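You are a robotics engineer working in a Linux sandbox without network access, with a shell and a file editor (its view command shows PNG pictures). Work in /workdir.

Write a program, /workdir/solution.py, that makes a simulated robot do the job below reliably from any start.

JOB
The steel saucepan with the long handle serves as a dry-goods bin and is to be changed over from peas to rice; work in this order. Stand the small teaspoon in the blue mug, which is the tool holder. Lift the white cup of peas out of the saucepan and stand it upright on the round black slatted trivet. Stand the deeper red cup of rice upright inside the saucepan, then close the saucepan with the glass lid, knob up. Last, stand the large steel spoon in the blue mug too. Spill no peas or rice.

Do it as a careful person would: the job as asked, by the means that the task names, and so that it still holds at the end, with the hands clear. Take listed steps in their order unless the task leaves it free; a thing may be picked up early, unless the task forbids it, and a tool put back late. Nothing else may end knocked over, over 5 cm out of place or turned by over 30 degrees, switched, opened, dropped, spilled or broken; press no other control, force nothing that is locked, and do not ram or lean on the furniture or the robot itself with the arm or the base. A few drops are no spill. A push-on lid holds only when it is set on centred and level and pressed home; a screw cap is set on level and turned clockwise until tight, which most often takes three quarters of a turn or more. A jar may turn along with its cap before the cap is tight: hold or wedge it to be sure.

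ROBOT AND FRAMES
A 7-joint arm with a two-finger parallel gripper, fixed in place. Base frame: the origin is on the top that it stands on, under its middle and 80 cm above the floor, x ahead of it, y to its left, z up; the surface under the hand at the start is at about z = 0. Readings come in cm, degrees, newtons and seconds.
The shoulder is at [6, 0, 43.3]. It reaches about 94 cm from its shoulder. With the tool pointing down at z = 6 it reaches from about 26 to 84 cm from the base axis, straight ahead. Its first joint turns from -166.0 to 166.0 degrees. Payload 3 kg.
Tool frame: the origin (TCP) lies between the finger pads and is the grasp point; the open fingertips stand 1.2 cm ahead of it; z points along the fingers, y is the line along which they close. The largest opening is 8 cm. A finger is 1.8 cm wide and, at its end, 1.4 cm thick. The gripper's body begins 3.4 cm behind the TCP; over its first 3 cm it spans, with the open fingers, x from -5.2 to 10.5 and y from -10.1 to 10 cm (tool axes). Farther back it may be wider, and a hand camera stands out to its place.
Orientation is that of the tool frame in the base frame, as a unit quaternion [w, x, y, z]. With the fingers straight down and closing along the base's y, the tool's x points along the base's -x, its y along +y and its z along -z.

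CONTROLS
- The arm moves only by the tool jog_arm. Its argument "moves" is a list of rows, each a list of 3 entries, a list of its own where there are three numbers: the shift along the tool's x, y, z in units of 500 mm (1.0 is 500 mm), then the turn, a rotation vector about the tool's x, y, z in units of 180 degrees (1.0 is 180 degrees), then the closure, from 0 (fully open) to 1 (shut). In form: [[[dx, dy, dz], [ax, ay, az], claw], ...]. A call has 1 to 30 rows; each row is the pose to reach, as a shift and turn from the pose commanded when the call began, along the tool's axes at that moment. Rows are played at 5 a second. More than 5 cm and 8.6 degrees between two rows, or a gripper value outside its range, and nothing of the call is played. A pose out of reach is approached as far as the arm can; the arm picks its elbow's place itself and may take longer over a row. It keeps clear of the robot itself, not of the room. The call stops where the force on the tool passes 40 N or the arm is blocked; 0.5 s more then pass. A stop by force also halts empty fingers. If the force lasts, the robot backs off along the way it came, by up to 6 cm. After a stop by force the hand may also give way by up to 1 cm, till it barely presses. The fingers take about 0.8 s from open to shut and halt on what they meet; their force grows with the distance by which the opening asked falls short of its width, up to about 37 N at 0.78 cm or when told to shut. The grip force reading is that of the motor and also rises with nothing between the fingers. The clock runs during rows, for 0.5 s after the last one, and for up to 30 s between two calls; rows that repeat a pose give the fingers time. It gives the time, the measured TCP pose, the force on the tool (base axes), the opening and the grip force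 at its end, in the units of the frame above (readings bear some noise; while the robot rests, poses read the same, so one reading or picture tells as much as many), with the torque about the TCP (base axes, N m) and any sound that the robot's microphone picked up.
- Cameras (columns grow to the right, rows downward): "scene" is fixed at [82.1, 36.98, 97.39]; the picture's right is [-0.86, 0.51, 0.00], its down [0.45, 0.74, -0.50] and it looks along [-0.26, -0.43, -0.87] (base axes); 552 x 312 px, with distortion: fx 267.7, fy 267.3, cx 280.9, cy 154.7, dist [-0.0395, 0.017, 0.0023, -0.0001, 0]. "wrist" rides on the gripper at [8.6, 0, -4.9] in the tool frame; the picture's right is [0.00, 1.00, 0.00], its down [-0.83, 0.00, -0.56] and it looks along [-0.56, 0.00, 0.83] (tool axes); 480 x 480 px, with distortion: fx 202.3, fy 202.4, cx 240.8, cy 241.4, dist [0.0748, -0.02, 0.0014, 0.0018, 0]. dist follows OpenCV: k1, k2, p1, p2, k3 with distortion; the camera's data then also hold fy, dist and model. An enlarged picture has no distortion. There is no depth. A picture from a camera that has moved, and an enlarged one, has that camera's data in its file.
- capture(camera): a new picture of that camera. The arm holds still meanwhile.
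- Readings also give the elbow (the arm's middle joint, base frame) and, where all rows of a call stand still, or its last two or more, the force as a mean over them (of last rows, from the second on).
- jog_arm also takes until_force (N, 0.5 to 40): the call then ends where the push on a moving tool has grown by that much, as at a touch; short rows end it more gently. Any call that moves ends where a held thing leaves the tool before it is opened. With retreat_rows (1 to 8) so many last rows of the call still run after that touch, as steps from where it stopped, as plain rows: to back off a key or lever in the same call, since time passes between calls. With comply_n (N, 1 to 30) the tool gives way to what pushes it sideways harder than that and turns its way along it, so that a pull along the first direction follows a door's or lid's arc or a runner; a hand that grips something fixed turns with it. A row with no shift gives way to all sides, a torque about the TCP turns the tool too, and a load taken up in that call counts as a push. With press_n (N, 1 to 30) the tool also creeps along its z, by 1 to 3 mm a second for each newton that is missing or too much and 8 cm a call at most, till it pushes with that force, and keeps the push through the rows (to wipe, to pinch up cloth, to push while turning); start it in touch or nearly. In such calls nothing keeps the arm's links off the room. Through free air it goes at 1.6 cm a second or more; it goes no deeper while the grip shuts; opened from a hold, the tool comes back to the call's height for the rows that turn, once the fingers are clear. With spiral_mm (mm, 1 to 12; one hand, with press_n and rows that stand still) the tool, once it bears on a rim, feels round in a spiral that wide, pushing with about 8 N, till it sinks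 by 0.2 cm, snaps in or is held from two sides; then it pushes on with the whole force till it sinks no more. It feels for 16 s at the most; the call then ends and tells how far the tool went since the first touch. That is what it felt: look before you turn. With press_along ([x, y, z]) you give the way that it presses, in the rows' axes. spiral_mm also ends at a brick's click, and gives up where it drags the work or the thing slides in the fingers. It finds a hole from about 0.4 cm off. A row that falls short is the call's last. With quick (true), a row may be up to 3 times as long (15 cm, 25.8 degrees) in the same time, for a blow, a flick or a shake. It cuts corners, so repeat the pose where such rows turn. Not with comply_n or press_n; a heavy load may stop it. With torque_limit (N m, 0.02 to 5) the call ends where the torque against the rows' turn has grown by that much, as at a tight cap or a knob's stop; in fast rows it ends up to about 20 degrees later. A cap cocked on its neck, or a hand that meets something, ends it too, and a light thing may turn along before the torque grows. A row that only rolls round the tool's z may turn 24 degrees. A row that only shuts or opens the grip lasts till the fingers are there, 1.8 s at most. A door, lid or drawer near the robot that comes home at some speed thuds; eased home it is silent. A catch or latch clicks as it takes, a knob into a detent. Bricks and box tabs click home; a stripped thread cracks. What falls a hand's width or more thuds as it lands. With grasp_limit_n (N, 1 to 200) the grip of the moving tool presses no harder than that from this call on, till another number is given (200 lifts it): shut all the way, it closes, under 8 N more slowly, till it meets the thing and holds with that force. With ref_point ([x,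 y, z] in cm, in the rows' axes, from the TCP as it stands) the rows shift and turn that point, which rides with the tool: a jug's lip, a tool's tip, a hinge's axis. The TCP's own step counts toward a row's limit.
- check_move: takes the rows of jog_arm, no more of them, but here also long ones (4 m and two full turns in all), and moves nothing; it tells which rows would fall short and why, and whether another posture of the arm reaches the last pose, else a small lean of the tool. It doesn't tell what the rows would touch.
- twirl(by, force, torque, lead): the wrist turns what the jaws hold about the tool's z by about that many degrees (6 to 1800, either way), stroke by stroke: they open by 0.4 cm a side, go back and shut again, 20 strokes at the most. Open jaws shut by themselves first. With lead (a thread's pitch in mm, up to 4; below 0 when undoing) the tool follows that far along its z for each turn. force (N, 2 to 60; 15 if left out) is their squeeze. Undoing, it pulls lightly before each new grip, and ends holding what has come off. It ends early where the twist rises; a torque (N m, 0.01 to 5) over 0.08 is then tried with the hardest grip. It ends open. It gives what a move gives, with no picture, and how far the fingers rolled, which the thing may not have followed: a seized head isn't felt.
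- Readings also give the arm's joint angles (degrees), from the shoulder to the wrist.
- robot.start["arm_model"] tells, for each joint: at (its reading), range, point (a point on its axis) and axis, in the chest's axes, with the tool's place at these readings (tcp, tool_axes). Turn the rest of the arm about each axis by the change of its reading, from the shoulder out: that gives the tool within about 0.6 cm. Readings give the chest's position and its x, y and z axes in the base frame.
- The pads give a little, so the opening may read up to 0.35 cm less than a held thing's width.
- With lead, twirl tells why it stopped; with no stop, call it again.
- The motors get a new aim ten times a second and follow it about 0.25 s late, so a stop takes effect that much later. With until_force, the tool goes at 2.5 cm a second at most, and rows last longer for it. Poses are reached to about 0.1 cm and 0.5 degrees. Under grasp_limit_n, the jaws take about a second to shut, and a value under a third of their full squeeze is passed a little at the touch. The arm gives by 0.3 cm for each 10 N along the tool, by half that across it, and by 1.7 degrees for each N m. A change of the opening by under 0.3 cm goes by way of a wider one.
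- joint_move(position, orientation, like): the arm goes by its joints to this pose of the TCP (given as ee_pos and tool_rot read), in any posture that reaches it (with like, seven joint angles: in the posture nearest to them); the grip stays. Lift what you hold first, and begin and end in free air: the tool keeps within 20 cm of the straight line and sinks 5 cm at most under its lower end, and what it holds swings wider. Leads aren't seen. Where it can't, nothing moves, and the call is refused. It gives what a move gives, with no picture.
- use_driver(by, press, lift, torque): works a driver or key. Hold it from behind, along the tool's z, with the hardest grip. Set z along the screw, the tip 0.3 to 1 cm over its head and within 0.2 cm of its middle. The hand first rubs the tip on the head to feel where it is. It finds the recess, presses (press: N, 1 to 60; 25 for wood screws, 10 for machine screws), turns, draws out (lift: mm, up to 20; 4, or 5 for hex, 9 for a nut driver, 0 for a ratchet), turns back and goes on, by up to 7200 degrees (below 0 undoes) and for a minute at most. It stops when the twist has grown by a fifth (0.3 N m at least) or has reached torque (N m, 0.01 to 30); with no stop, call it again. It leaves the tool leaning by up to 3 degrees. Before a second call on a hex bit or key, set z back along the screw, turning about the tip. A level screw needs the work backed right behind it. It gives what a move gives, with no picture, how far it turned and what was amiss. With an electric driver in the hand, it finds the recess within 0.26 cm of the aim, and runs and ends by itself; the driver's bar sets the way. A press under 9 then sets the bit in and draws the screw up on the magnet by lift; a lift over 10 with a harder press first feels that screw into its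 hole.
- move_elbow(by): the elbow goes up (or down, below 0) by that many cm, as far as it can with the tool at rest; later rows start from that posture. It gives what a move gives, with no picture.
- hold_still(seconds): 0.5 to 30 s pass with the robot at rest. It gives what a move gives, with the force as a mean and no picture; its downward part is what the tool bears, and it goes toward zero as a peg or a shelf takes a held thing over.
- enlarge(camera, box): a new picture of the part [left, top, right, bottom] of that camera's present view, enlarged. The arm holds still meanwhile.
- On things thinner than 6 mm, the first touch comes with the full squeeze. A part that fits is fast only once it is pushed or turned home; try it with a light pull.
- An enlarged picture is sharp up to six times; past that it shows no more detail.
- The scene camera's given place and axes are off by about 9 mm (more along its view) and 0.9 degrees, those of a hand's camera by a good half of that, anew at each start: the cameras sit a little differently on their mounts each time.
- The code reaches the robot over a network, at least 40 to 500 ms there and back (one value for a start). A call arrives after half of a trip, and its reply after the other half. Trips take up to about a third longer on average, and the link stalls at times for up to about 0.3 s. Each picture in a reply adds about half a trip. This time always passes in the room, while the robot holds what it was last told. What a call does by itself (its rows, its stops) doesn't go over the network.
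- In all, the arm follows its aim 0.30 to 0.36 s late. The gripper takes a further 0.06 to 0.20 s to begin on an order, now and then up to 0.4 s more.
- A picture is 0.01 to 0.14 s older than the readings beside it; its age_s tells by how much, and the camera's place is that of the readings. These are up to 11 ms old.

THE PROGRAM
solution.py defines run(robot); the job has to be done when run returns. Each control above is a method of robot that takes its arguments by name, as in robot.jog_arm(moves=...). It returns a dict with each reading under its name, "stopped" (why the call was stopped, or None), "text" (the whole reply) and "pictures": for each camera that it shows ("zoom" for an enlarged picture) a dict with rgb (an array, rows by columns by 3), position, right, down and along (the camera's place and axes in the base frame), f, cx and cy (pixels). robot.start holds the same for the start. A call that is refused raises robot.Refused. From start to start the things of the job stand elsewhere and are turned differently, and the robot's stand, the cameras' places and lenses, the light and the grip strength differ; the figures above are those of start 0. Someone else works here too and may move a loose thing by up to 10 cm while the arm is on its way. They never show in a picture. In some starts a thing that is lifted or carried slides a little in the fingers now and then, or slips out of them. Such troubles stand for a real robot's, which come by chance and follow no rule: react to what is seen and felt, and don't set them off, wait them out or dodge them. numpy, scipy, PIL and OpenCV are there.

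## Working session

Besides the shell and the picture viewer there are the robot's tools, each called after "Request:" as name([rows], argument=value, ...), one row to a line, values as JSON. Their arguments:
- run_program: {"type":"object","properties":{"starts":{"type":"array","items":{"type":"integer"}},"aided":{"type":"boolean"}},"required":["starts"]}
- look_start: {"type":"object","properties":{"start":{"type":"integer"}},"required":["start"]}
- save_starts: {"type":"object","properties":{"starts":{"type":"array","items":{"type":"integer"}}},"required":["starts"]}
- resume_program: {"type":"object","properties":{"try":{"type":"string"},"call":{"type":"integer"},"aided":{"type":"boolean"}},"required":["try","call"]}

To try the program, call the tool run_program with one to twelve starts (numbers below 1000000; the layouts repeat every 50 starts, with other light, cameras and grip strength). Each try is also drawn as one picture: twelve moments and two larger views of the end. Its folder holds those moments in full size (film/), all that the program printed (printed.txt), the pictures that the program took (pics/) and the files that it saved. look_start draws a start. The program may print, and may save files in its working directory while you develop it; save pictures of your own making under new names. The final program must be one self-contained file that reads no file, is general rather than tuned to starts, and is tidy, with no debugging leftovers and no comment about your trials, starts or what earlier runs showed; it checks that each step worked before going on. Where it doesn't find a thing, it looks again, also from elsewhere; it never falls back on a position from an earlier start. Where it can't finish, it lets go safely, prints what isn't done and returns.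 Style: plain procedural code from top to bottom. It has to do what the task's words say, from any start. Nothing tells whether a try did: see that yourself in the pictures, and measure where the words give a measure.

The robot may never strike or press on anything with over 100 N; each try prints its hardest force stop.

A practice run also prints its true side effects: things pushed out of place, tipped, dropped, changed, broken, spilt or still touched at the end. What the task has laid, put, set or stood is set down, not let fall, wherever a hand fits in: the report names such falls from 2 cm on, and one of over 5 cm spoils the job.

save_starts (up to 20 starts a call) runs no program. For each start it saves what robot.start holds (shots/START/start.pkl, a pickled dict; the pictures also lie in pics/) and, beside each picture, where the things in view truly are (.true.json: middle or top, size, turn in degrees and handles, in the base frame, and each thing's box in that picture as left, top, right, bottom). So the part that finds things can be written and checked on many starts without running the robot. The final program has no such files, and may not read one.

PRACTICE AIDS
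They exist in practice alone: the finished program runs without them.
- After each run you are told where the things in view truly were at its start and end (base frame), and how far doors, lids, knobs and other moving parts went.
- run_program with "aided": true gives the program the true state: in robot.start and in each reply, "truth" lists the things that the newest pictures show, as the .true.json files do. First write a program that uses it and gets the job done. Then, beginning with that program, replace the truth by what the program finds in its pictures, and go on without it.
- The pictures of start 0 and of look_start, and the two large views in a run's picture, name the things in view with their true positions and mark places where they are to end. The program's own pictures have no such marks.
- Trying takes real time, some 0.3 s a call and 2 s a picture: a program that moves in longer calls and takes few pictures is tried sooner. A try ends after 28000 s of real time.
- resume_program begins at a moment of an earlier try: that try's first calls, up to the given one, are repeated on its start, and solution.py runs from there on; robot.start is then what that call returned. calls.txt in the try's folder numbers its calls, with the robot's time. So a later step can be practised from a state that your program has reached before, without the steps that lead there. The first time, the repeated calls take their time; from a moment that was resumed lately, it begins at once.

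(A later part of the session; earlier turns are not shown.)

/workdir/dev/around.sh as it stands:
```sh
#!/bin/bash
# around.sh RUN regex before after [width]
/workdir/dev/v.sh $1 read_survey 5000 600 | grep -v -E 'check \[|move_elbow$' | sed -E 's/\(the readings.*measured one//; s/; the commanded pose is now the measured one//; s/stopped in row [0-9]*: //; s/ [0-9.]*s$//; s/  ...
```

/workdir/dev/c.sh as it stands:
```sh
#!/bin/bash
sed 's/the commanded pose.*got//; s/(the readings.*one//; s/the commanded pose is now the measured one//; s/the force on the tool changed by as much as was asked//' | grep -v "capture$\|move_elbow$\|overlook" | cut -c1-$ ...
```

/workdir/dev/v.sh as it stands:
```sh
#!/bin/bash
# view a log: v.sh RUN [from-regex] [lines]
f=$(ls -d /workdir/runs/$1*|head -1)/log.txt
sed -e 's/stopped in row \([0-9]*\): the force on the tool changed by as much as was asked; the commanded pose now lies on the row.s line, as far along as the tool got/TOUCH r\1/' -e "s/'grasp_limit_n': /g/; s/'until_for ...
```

Request:
run_program(starts=[74,80,79,88,89,60], aided=true)

```text
start 74: the program ran to its end; ended at 358 s after 196 calls; force stops 0; side effects: none; picture: runs/076_start74/film.png
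truly, at the start (base frame, cm): teaspoon middle [55.7, 7.4, 0.7], turned 176.0 degrees; mug middle [63.6, -22.0, 4.8], turned 97.0 degrees; cup of peas middle [47.0, -19.0, 4.3], turned 180.0 degrees; trivet middle [24.1, 5.0, 0.9], turned 83.0 degrees; cup of rice middle [30.1, -31.4, 4.3], turned -54.0 degrees; saucepan middle [47.0, -27.3, 4.9], turned -90.0 degrees; saucepan lid middle [89.2, 3.8, 2.9], turned -50.0 degrees; spoon middle [50.8, -2.5, 0.9], turned 24.0 degrees
truly, at the end (base frame, cm): teaspoon middle [61.1, -22.8, 7.5], turned -23.0 degrees; mug middle [63.6, -22.0, 4.8], turned 97.0 degrees; cup of peas middle [26.3, 5.0, 5.6], turned 105.0 degrees; trivet middle [24.1, 5.0, 0.9], turned 83.0 degrees; cup of rice middle [47.1, -19.1, 4.8], turned -38.0 degrees; saucepan middle [47.0, -27.3, 4.9], turned -90.0 degrees; saucepan lid middle [46.8, -19.0, 12.0], turned -65.0 degrees; spoon middle [61.6, -22.2, 9.0], turned -37.0 degrees; mortar middle [65.0, -38.0, 4.3], turned 180.0 degrees; garlic bulb middle [78.0, -21.0, 4.4], turned -160.0 degrees; carrot middle [88.0, -31.0, 3.4], turned -172.0 degrees; wooden board middle [88.0, -25.0, 0.9], turned -178.0 degrees; peeled quail egg middle [78.8, -43.3, 1.7], turned 0.0 degrees; steel bowl middle [55.0, -52.0, 4.3], turned 180.0 degrees; peeled quail egg middle [78.8, -46.7, 1.7], turned -17.0 degrees; peeled quail egg middle [83.2, -43.3, 1.7], turned -162.0 degrees
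truly, parts that move: right pot cupboard door turns from 0 (shut) to 108 (open) degrees: 0 at the start, 0 to 0 on the way, 0 at the end; left pot cupboard door turns from 0 (shut) to 108 (open) degrees: 0 at the start, 0 to 0 on the way, 0 at the end; left burner knob turns from 0 (shut) to 160 (open) degrees: 0 at the start, 0 to 0 on the way, 0 at the end

start 80: the program ran to its end; ended at 531 s after 276 calls; force stops 0; side effects: none; picture: runs/076_start80/film.png
truly, at the start (base frame, cm): teaspoon middle [75.0, 4.3, 0.7], turned -30.0 degrees; mug middle [62.9, -22.8, 4.8], turned -180.0 degrees; cup of peas middle [47.0, -19.0, 4.3], turned 180.0 degrees; trivet middle [25.4, 4.5, 0.9], turned -180.0 degrees; cup of rice middle [29.7, -18.1, 4.3], turned -137.0 degrees; saucepan middle [47.0, -27.3, 4.9], turned -90.0 degrees; saucepan lid middle [92.7, 0.6, 2.9], turned -91.0 degrees; spoon middle [53.3, -4.4, 0.9], turned -15.0 degrees; aluminium pot middle [5.0, -41.5, 18.4], turned 180.0 degrees
truly, at the end (base frame, cm): teaspoon middle [62.1, -21.8, 7.4], turned -21.0 degrees; mug middle [62.9, -22.8, 4.8], turned -180.0 degrees; cup of peas middle [26.2, 4.2, 5.6], turned 105.0 degrees; trivet middle [25.4, 4.5, 0.9], turned -180.0 degrees; cup of rice middle [47.1, -19.1, 4.8], turned -122.0 degrees; saucepan middle [47.0, -27.3, 4.9], turned -90.0 degrees; saucepan lid middle [46.9, -19.0, 12.0], turned -111.0 degrees; spoon middle [62.4, -21.0, 9.4], turned -38.0 degrees; garlic bulb middle [78.0, -21.0, 4.4], turned -160.0 degrees; mortar middle [65.0, -38.0, 4.3], turned 180.0 degrees; carrot middle [88.0, -31.0, 3.4], turned -172.0 degrees; wooden board middle [88.0, -25.0, 0.9], turned -178.0 degrees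; peeled quail egg middle [78.8, -43.3, 1.7], turned 0.0 degrees; steel bowl middle [55.0, -52.0, 4.3], turned 180.0 degrees; peeled quail egg middle [78.8, -46.7, 1.7], turned -17.0 degrees; peeled quail egg middle [83.2, -43.3, 1.7], turned -162.0 degrees
truly, parts that move: left pot cupboard door turns from 0 (shut) to 108 (open) degrees: 0 at the start, 0 to 0 on the way, 0 at the end; left burner knob turns from 0 (shut) to 160 (open) degrees: 0 at the start, 0 to 0 on the way, 0 at the end; right pot cupboard door turns from 0 (shut) to 108 (open) degrees: 0 at the start, 0 to 0 on the way, 0 at the end
Trouble: the hand finds no way to the lid.
Trouble: the fingers have lost the lid.
Trouble: the fingers have lost the lid.

start 79: the program ran to its end; ended at 378 s after 216 calls; force stops 0; side effects: none; picture: runs/076_start79/film.png
truly, at the start (base frame, cm): teaspoon middle [75.2, 4.6, 0.7], turned 91.0 degrees; mug middle [74.8, -16.1, 4.8], turned 87.0 degrees; cup of peas middle [57.0, -19.0, 4.3], turned 180.0 degrees; trivet middle [32.4, 5.1, 0.9], turned 146.0 degrees; cup of rice middle [41.0, -13.0, 4.3], turned 180.0 degrees; saucepan middle [57.0, -27.3, 4.9], turned -90.0 degrees; saucepan lid middle [95.6, 1.2, 2.9], turned -152.0 degrees; spoon middle [56.3, 5.1, 0.9], turned -97.0 degrees
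truly, at the end (base frame, cm): teaspoon middle [73.3, -15.5, 7.4], turned -61.0 degrees; mug middle [74.8, -16.1, 4.8], turned 87.0 degrees; cup of peas middle [32.5, 5.0, 5.6], turned 150.0 degrees; trivet middle [32.4, 5.1, 0.9], turned 146.0 degrees; cup of rice middle [56.9, -18.9, 4.8], turned 180.0 degrees; saucepan middle [57.0, -27.3, 4.9], turned -90.0 degrees; saucepan lid middle [56.9, -19.1, 12.0], turned -153.0 degrees; spoon middle [72.4, -17.2, 8.5], turned -20.0 degrees; garlic bulb middle [88.0, -21.0, 4.4], turned -160.0 degrees; mortar middle [75.0, -38.0, 4.3], turned 180.0 degrees; carrot middle [98.0, -31.0, 3.4], turned -172.0 degrees; wooden board middle [98.0, -25.0, 0.9], turned -178.0 degrees; peeled quail egg middle [88.8, -43.3, 1.7], turned 0.0 degrees; steel bowl middle [65.0, -52.0, 4.3], turned 180.0 degrees; peeled quail egg middle [93.2, -43.3, 1.7], turned -162.0 degrees; peeled quail egg middle [88.8, -46.7, 1.7], turned -17.0 degrees
truly, parts that move: left pot cupboard door turns from 0 (shut) to 108 (open) degrees: 0 at the start, 0 to 0 on the way, 0 at the end; left burner knob turns from 0 (shut) to 160 (open) degrees: 0 at the start, 0 to 0 on the way, 0 at the end; right pot cupboard door turns from 0 (shut) to 108 (open) degrees: 0 at the start, 0 to 0 on the way, 0 at the end

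start 88: the program ran to its end; ended at 388 s after 216 calls; force stops 0; side effects: none; picture: runs/076_start88/film.png
truly, at the start (base frame, cm): teaspoon middle [73.0, 7.2, 0.7], turned 98.0 degrees; mug middle [73.6, -21.5, 4.8], turned -3.0 degrees; cup of peas middle [57.0, -19.0, 4.3], turned 180.0 degrees; trivet middle [26.4, -5.1, 0.9], turned 142.0 degrees; cup of rice middle [39.3, -29.9, 4.3], turned 70.0 degrees; saucepan middle [57.0, -27.3, 4.9], turned -90.0 degrees; saucepan lid middle [93.8, 5.0, 2.9], turned -142.0 degrees; spoon middle [54.5, 7.7, 0.9], turned 25.0 degrees
truly, at the end (base frame, cm): teaspoon middle [70.7, -19.0, 7.3], turned -70.0 degrees; mug middle [73.6, -21.5, 4.8], turned -3.0 degrees; cup of peas middle [26.5, -5.1, 5.6], turned 16.0 degrees; trivet middle [26.4, -5.1, 0.9], turned 142.0 degrees; cup of rice middle [56.9, -19.1, 4.8], turned 99.0 degrees; saucepan middle [57.0, -27.3, 4.9], turned -90.0 degrees; saucepan lid middle [56.8, -19.2, 12.0], turned -158.0 degrees; spoon middle [69.2, -20.1, 9.4], turned -24.0 degrees; mortar middle [75.0, -38.0, 4.3], turned 180.0 degrees; garlic bulb middle [88.0, -21.0, 4.4], turned -160.0 degrees; carrot middle [98.0, -31.0, 3.4], turned -172.0 degrees; steel bowl middle [65.0, -52.0, 4.3], turned 180.0 degrees; peeled quail egg middle [88.8, -43.3, 1.7], turned 0.0 degrees; wooden board middle [98.0, -25.0, 0.9], turned -178.0 degrees; peeled quail egg middle [88.8, -46.8, 1.7], turned -17.0 degrees; peeled quail egg middle [93.2, -43.3, 1.7], turned -162.0 degrees
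truly, parts that move: left burner knob turns from 0 (shut) to 160 (open) degrees: 0 at the start, 0 to 0 on the way, 0 at the end
Trouble: the teaspoon has moved.

start 89: the program ran to its end; ended at 372 s after 185 calls; force stops 0; side effects: none; picture: runs/076_start89/film.png
truly, at the start (base frame, cm): teaspoon middle [70.1, 11.6, 0.7], turned 2.0 degrees; mug middle [79.3, -24.1, 4.8], turned -84.0 degrees; cup of peas middle [62.0, -19.0, 4.3], turned 180.0 degrees; trivet middle [26.5, -0.6, 0.9], turned -39.0 degrees; cup of rice middle [44.7, -21.7, 4.3], turned -80.0 degrees; saucepan middle [62.0, -27.3, 4.9], turned -90.0 degrees; saucepan lid middle [91.5, 3.0, 2.9], turned 144.0 degrees; spoon middle [52.8, 2.9, 0.9], turned -72.0 degrees; quail egg middle [24.7, -42.7, 18.5], turned -31.0 degrees; quail egg middle [21.8, -45.9, 20.0], turned 25.0 degrees; quail egg middle [23.9, -46.0, 18.0], turned -51.0 degrees; quail egg middle [22.2, -40.8, 18.1], turned -32.0 degrees; quail egg middle [22.0, -43.7, 17.5], turned -151.0 degrees; quail egg middle [19.6, -44.6, 19.0], turned -111.0 degrees; quail egg middle [21.7, -47.9, 18.0], turned -132.0 degrees; aluminium pot middle [20.0, -41.5, 18.4], turned 180.0 degrees
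truly, at the end (base frame, cm): teaspoon middle [76.4, -21.6, 7.4], turned -17.0 degrees; mug middle [79.3, -24.1, 4.8], turned -84.0 degrees; cup of peas middle [26.8, -0.6, 5.6], turned 90.0 degrees; trivet middle [26.5, -0.6, 0.9], turned -39.0 degrees; cup of rice middle [62.1, -19.0, 4.8], turned -66.0 degrees; saucepan middle [62.0, -27.3, 4.9], turned -90.0 degrees; saucepan lid middle [62.0, -19.2, 12.0], turned 144.0 degrees; spoon middle [76.6, -21.7, 9.7], turned -17.0 degrees; mortar middle [80.0, -38.0, 4.3], turned 180.0 degrees; garlic bulb middle [93.0, -21.0, 4.4], turned -160.0 degrees; carrot middle [103.0, -31.0, 3.4], turned -172.0 degrees; wooden board middle [103.0, -25.0, 0.9], turned -178.0 degrees; peeled quail egg middle [93.8, -43.3, 1.7], turned 0.0 degrees; steel bowl middle [70.0, -52.0, 4.3], turned 180.0 degrees; peeled quail egg middle [93.8, -46.8, 1.7], turned -17.0 degrees; peeled quail egg middle [98.2, -43.3, 1.7], turned -162.0 degrees
truly, parts that move: right pot cupboard door turns from 0 (shut) to 108 (open) degrees: 0 at the start, 0 to 0 on the way, 0 at the end; left burner knob turns from 0 (shut) to 160 (open) degrees: 0 at the start, 0 to 0 on the way, 0 at the end; top counter unit drawer slides from 0 (shut) to 475 (open) mm: 0 at the start, 0 to 0 on the way, 0 at the end; left pot cupboard door turns from 0 (shut) to 108 (open) degrees: 0 at the start, 0 to 0 on the way, 0 at the end

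start 60: the program ran to its end; ended at 483 s after 299 calls; force stops 0; side effects: none; picture: runs/076_start60/film.png
truly, at the start (base frame, cm): teaspoon middle [81.6, -0.4, 0.7], turned -116.0 degrees; mug middle [68.0, -22.0, 4.8], turned 93.0 degrees; cup of peas middle [52.0, -19.0, 4.3], turned 180.0 degrees; trivet middle [26.8, 1.4, 0.9], turned 151.0 degrees; cup of rice middle [34.4, -20.6, 4.3], turned 69.0 degrees; saucepan middle [52.0, -27.3, 4.9], turned -90.0 degrees; saucepan lid middle [99.1, 5.1, 2.9], turned 170.0 degrees; spoon middle [60.1, -4.8, 0.9], turned 11.0 degrees
truly, at the end (base frame, cm): teaspoon middle [65.7, -22.6, 7.4], turned -25.0 degrees; mug middle [68.0, -22.0, 4.8], turned 93.0 degrees; cup of peas middle [26.8, 1.4, 5.6], turned 105.0 degrees; trivet middle [26.8, 1.4, 0.9], turned 151.0 degrees; cup of rice middle [52.1, -18.9, 4.8], turned 82.0 degrees; saucepan middle [52.0, -27.3, 4.9], turned -90.0 degrees; saucepan lid middle [51.8, -19.0, 12.0], turned 155.0 degrees; spoon middle [65.2, -23.4, 9.4], turned -22.0 degrees; mortar middle [70.0, -38.0, 4.3], turned 180.0 degrees; garlic bulb middle [83.0, -21.0, 4.4], turned -160.0 degrees; carrot middle [93.0, -31.0, 3.4], turned -172.0 degrees; steel bowl middle [60.0, -52.0, 4.3], turned 180.0 degrees; peeled quail egg middle [83.8, -43.3, 1.7], turned 0.0 degrees; wooden board middle [93.0, -25.0, 0.9], turned -178.0 degrees; peeled quail egg middle [83.8, -46.8, 1.7], turned -17.0 degrees; peeled quail egg middle [88.2, -43.3, 1.7], turned -162.0 degrees
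truly, parts that move: left pot cupboard door turns from 0 (shut) to 108 (open) degrees: 0 at the start, 0 to 0 on the way, 0 at the end; left burner knob turns from 0 (shut) to 160 (open) degrees: 0 at the start, 0 to 0 on the way, 0 at the end; right pot cupboard door turns from 0 (shut) to 108 (open) degrees: 0 at the start, 0 to 0 on the way, 0 at the end
Trouble: the teaspoon has moved.
Trouble: the fingers have lost the large spoon.
Trouble: the hand finds no way to the large spoon.
```

```bash
cd /workdir; cp -r dev/parts dev/parts_076; for s in 74 80 79 88 89 60; do echo == $s; grep -E "touch<take " -B3 -A2 runs/076_start$s/log.txt | dev/c.sh 150 | grep -v "search\|^--\|grip<" | sed -E "s/\{[^}]*\}//" ; done; dev/around.sh 076_start60 "left the tool" 1 32
```

```text
== 74
64 take<move_cup  [46.89, -14.46, 7.71] F [0.7, 0.1, 0.2] w 0.98     
65 touch<take  [46.97, -14.58, 6.97] F [0.2, 0.6, 0.3] w 0.98     
67 take<move_cup  [46.92, -14.61, 9.04] F [-0.3, 1.2, -0.7] w 0.26      cupofpeas([46.9,-19.0,6.3],180.0,0)
94 take<move_cup  [27.98, -27.84, 7.63] F [0.5, 0.0, 0.3] w 1.0     
95 touch<take  [28.15, -27.93, 6.76] F [1.1, -0.3, 0.5] w 1.0     
97 take<move_cup  [28.19, -28.0, 8.73] F [-0.3, 0.0, -2.4] w 0.43      cupofrice([30.2,-31.5,6.2],-53.0,1)
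== 80
92 take<move_cup  [46.87, -14.52, 7.66] F [-0.7, -0.5, -0.2] w 0.93     
93 touch<take  [46.92, -14.75, 6.88] F [0.1, -0.1, 0.1] w 0.93     
95 take<move_cup  [46.94, -14.76, 8.98] F [-0.7, 1.0, -1.2] w 0.27      cupofpeas([47.0,-19.1,6.4],180.0,0)
122 take<move_cup  [32.61, -15.13, 7.53] F [0.1, 0.1, 0.0] w 1.03     
123 touch<take  [32.67, -15.21, 6.85] F [0.0, 0.8, -0.1] w 1.03     
125 take<move_cup  [32.63, -15.15, 8.74] F [0.1, -0.2, -2.0] w 0.48      cupofrice([29.8,-18.0,6.1],-137.0,1)
== 79
68 take<move_cup  [56.88, -14.55, 7.79] F [-0.2, 0.8, -0.1] w 1.0     
69 touch<take  [56.92, -14.68, 6.9] F [0.5, 0.8, -0.7] w 1.0     
71 take<move_cup  [56.91, -14.73, 8.87] F [0.4, 0.4, -1.3] w 0.29 f28.7     cupofpeas([56.9,-19.1,6.2],180.0,0)
99 take<move_cup  [40.94, -8.81, 7.62] F [0.1, -0.3, 0.0] w 1.0     
100 touch<take  [40.98, -8.9, 6.78] F [-0.3, -0.6, 0.4] w 1.0     
102 take<move_cup  [40.97, -8.9, 8.77] F [0.6, -0.3, -0.9] w 0.29 f27.6     cupofrice([41.0,-12.9,6.2],180.0,1)
== 88
80 take<move_cup  [53.08, -16.87, 7.61] F [-0.5, 0.1, 0.4] w 0.99     
81 touch<take  [53.24, -16.77, 6.96] F [0.8, -0.2, 0.9] w 0.99     
83 take<move_cup  [53.35, -16.82, 8.99] F [-0.2, 0.2, -1.2] w 0.44 f25.7     cupofpeas([57.2,-19.0,6.3],-178.0,1)
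112 take<move_cup  [37.12, -26.24, 7.59] F [-0.2, 0.2, -0.2] w 0.98     
113 touch<take  [37.17, -26.31, 6.8] F [-0.5, 0.6, -0.5] w 0.98     
115 take<move_cup  [37.17, -26.28, 8.8] F [-0.1, 0.1, -1.3] w 0.47 f26.1     cupofrice([39.2,-29.8,6.2],69.0,0)
== 89
65 take<move_cup  [61.85, -14.53, 7.73] F [-0.1, -0.3, 0.2] w 1.01     
66 touch<take  [61.9, -14.58, 6.8] F [-0.1, -1.3, -0.6] w 1.01     
68 take<move_cup  [61.92, -14.72, 8.76] F [-0.7, 0.8, -1.9] w 0.28      cupofpeas([62.0,-19.0,6.2],180.0,0)
96 take<move_cup  [41.58, -18.72, 7.53] F [-0.9, 0.6, 0.3] w 1.0     
97 touch<take  [41.91, -18.93, 6.87] F [0.5, 0.5, 0.4] w 1.0     
99 take<move_cup  [41.88, -18.89, 8.87] F [0.2, 0.6, -1.4] w 0.34      cupofrice([44.7,-21.7,6.3],-81.0,1)
== 60
105 take<move_cup  [51.7, -14.51, 7.73] F [0.6, -0.2, 0.7] w 1.04     
106 touch<take  [52.08, -14.71, 6.87] F [-0.3, 0.3, 0.0] w 1.04     
108 take<move_cup  [52.18, -14.58, 8.99] F [0.3, -0.6, -1.2] w 0.27      cupofpeas([52.1,-18.9,6.4],-180.0,0)
135 take<move_cup  [35.41, -16.65, 7.5] F [-0.9, -0.3, -0.1] w 0.94     
136 touch<take  [35.49, -16.57, 6.94] F [-0.1, 0.6, -0.3] w 0.94     
138 take<move_cup  [35.58, -16.59, 8.83] F [0.2, 0.3, -1.5] w 0.45      cupofrice([34.5,-20.5,6.1],69.0,1)
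```

```bash
cd /workdir; n=$(grep -n "back_off" runs/076_start60/log.txt | sed -n 3p | cut -d: -f1); sed -n "$((n-5)),$((n+60))p" runs/076_start60/log.txt | dev/c.sh 170 | sed -E 's/ F \[[^]]*\]//' | head -60; echo; n=$(grep -n "back_off" runs/076_start80/log.txt | sed -n 1p | cut -d: -f1); sed -n "$((n-20)),$((n+3))p" runs/076_start80/log.txt | dev/c.sh 170 | sed -E 's/ F \[[^]]*\]//'
```

```text
225 touch<pinch_lightly {'until_force': 2} [57.69, 1.78, 1.21] w 2.42   stopped in row 11: ;   
226 pinch_lightly<take_spoon  [57.69, 1.78, 1.22] w 1.15 f1.3    
227 pinch_lightly<take_spoon  [57.69, 1.78, 1.22] w 2.13     
228 pinch_lightly<take_spoon  [57.69, 1.78, 1.22] w 1.15 f2.6    
229 take_spoon<stand_spoon  [57.68, 1.8, 13.82] w 1.08      spoon([60.5,2.3,0.9],11.0,4)
230 back_off  [57.83, 1.88, 19.65] w 1.08     
231 back_off {'grasp_limit_n': 200} [57.87, 1.65, 25.78] w 7.99     
   * plan_pinch [[57.6, 1.7, 1.2, 11.1, 0.0, 0.0]] 0.2s
   * plan_pinch [[57.6, 1.7, 1.2, 11.1, 0.0, 0.0]] 0.3s
234 travel<line_up  [57.51, 1.85, 11.41] w 7.99     
   * search ('large spoon', [60.5, 2.26, 0.0, 10.82], 0.69) 0.2s
   * search ('large spoon', [62.1, 2.56, 1.86, 10.7], 0.49) 0.2s
   * plan_pinch None 0.0s
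238 travel<look_around_for  [69.04, 11.39, 29.3] w 7.99     
   * search ('large spoon', [60.48, 2.26, 0.0, 10.88], 0.72) 0.3s
   * search ('large spoon', [60.83, 2.29, 1.86, 8.82], 0.62) 0.3s
241 back_off  [68.87, 11.51, 35.33] w 7.99     
242 back_off {'grasp_limit_n': 200} [68.88, 11.51, 35.32] w 7.99     
   * plan_slide [[66.6, 3.4, 2.6, 10.9, 0.0, 0.0], [70.6, 3.6, 2.6, 10.9, 0.0, 0.0]] 0.8s
   * plan_slide_to_pinch [[66.6, 3.4, 2.6, 10.9, 0.0, 0.0], [70.6, 3.6, 2.6, 10.9, 0.0, 0.0]] 0.8s
   * plan_slide [[66.6, 3.4, 2.6, 10.9, 0.0, 0.0], [70.6, 3.6, 2.6, 10.9, 0.0, 0.0]] 0.8s
   * plan_slide_to_pinch [[66.6, 3.4, 2.6, 10.9, 0.0, 0.0], [70.6, 3.6, 2.6, 10.9, 0.0, 0.0]] 0.8s
245 travel<line_up  [66.43, 3.18, 12.37] w 7.99     
   * search ('large spoon', [60.55, 2.26, 0.0, 10.88], 0.7) 0.2s
   * search ('large spoon', [61.6, 2.46, 1.86, 11.62], 0.53) 0.2s
   * plan_slide [[66.6, 3.4, 2.6, 10.9, 0.0, 0.0], [70.6, 3.6, 2.6, 10.9, 0.0, 0.0]] 1.1s
   * plan_slide_to_pinch [[66.6, 3.4, 2.6, 10.9, 0.0, 0.0], [70.6, 3.6, 2.6, 10.9, 0.0, 0.0]] 1.2s
249 travel<line_up  [66.74, 3.43, 12.56] w 7.99     
250 drag<take_spoon {'grasp_limit_n': 200} [66.64, 3.4, 12.64] w 0.01 f23.6    
251 lower<drag {'until_force': 5} [66.81, 3.49, 4.4] w 0.01 f24.5    
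   * search ('large spoon', [60.6, 2.29, 0.0, 10.88], 0.55) 0.2s
253 touch<drag {'until_force': 2} [66.61, 3.47, 2.09] w 0.01 f23.8  stopped in row 18: ;    spoon([60.5,2.3,0.9],11.0,2)
254 drag<take_spoon {'press_n': 4} [66.66, 3.42, 2.06] w 0.01 f23.8    
255 drag<take_spoon {'press_n': 4} [70.61, 3.6, 2.07] w 0.01 f24.6     spoon([64.5,2.4,0.9],11.0,2)
256 withdraw<drag  [70.72, 3.7, 4.97] w 0.01 f23.9     spoon([64.5,2.4,0.9],11.0,4)
257 withdraw<drag  [70.66, 3.59, 13.17] w 8.01     
   * search ('large spoon', [64.55, 2.37, 0.0, 10.88], 0.74) 0.2s
   * search ('large spoon', [65.55, 2.57, 1.86, 10.7], 0.58) 0.2s
   * plan_pinch [[59.3, 1.4, 1.2, 10.9, 0.0, 0.0]] 0.7s
   * plan_pinch [[59.3, 1.4, 1.2, 10.9, 0.0, 0.0]] 0.2s
261 travel<line_up  [59.34, 1.27, 10.91] w 8.01     
   * search ('large spoon', [64.5, 2.32, 0.0, 10.62], 0.67) 0.3s
   * search ('large spoon', [66.3, 2.7, 1.86, 11.06], 0.48) 0.2s
   * plan_pinch [[59.3, 1.3, 1.2, 10.6, 0.0, 0.0]] 0.6s
265 travel<line_up  [59.25, 1.36, 11.24] w 8.01     
266 take_spoon<stand_spoon {'grasp_limit_n': 200} [59.28, 1.33, 11.24] w 0.01 f24.4    
267 lower<take_spoon {'until_force': 5} [59.36, 1.56, 2.37] w 0.01 f24.4    
   * search ('large spoon', [75.1, 12.62, 0.0, 272.89], 0.23) 0.3s
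269 touch<pinch_lightly {'until_force': 3} [59.27, 1.27, 1.91] w 0.01 f25.0  stopped in row 6: ;    spoon([64.5,2.4,0.9],11.0,2)
270 pinch_lightly<take_spoon  [59.2, 1.37, 2.56] w 0.01 f24.7     spoon([64.5,2.4,0.9],11.0,0)
271 pinch_lightly<take_spoon  [59.21, 1.39, 2.56] w 2.4     
272 touch<pinch_lightly {'until_force': 2} [59.34, 1.28, 1.23] w 2.4   stopped in row 11: ;   
273 pinch_lightly<take_spoon  [59.34, 1.27, 1.23] w 1.14 f1.8    
274 pinch_lightly<take_spoon  [59.23, 1.27, 1.23] w 2.14     
275 pinch_lightly<take_spoon  [59.23, 1.28, 1.23] w 1.15 f2.4     spoon([64.3,2.3,0.9],11.0,0)

   * search ('saucepan', [46.91, -19.03, 0.0, 0.0], 0.46) 0.0s
135 touch<set_down {'until_force': 4} [49.1, -15.61, 7.43] w 0.48   stopped in row 13: ;    cupofrice([47.0,-19.1,4.8],-122.0,1)
136 release<set_down {'grasp_limit_n': 200} [49.11, -15.61, 7.44] w 1.79     
137 withdraw<set_down  [49.21, -15.25, 10.96] w 1.79     
138 withdraw<set_down  [49.2, -15.27, 18.98] w 7.99     
   * search ('rice cup', [47.03, -19.01, 0.5, 0.0], 0.62) 0.0s
   * plan_knob_grasp None 0.0s
   * plan_lid_drag [[84.4, 0.6, 2.6, 180.4, -30.0, 0.0], [78.7, 0.6, 2.6, 180.4, -30.0, 0.0]] 1.0s
   * plan_lid_drag [[84.4, 0.6, 2.6, 180.4, -30.0, 0.0], [78.7, 0.6, 2.6, 180.4, -30.0, 0.0]] 0.9s
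142 travel<line_up  [84.42, 0.75, 12.66] w 7.99      saucepanlid([86.3,2.4,2.9],-92.0,0)
143 move_elbow saucepanlid([83.8,3.2,2.9],-92.0,0)
   * search ('lid', [83.68, 3.16, 0.0, 0.0], 0.76) 0.0s
   * plan_lid_drag None 0.0s
146 travel<look_around_for  [74.45, 11.6, 29.59] w 7.99  J[65, 45, -56, 110, 0, 22, -114]   
   * search ('lid', [83.73, 3.23, 0.0, 0.0], 0.81) 0.0s
   * search ('lid', [84.08, 5.03, 9.1, 0.0], 0.23) 0.0s
149 back_off  [74.53, 11.53, 35.53] w 7.99     
150 back_off {'grasp_limit_n': 200} [74.53, 11.54, 35.52] w 7.99     
   * plan_knob_grasp [[83.7, 3.2, 5.0, 152.4, 0.0, 0.0]] 0.5s
   * plan_knob_grasp [[83.7, 3.2, 5.0, 152.4, 0.0, 0.0]] 0.5s
```

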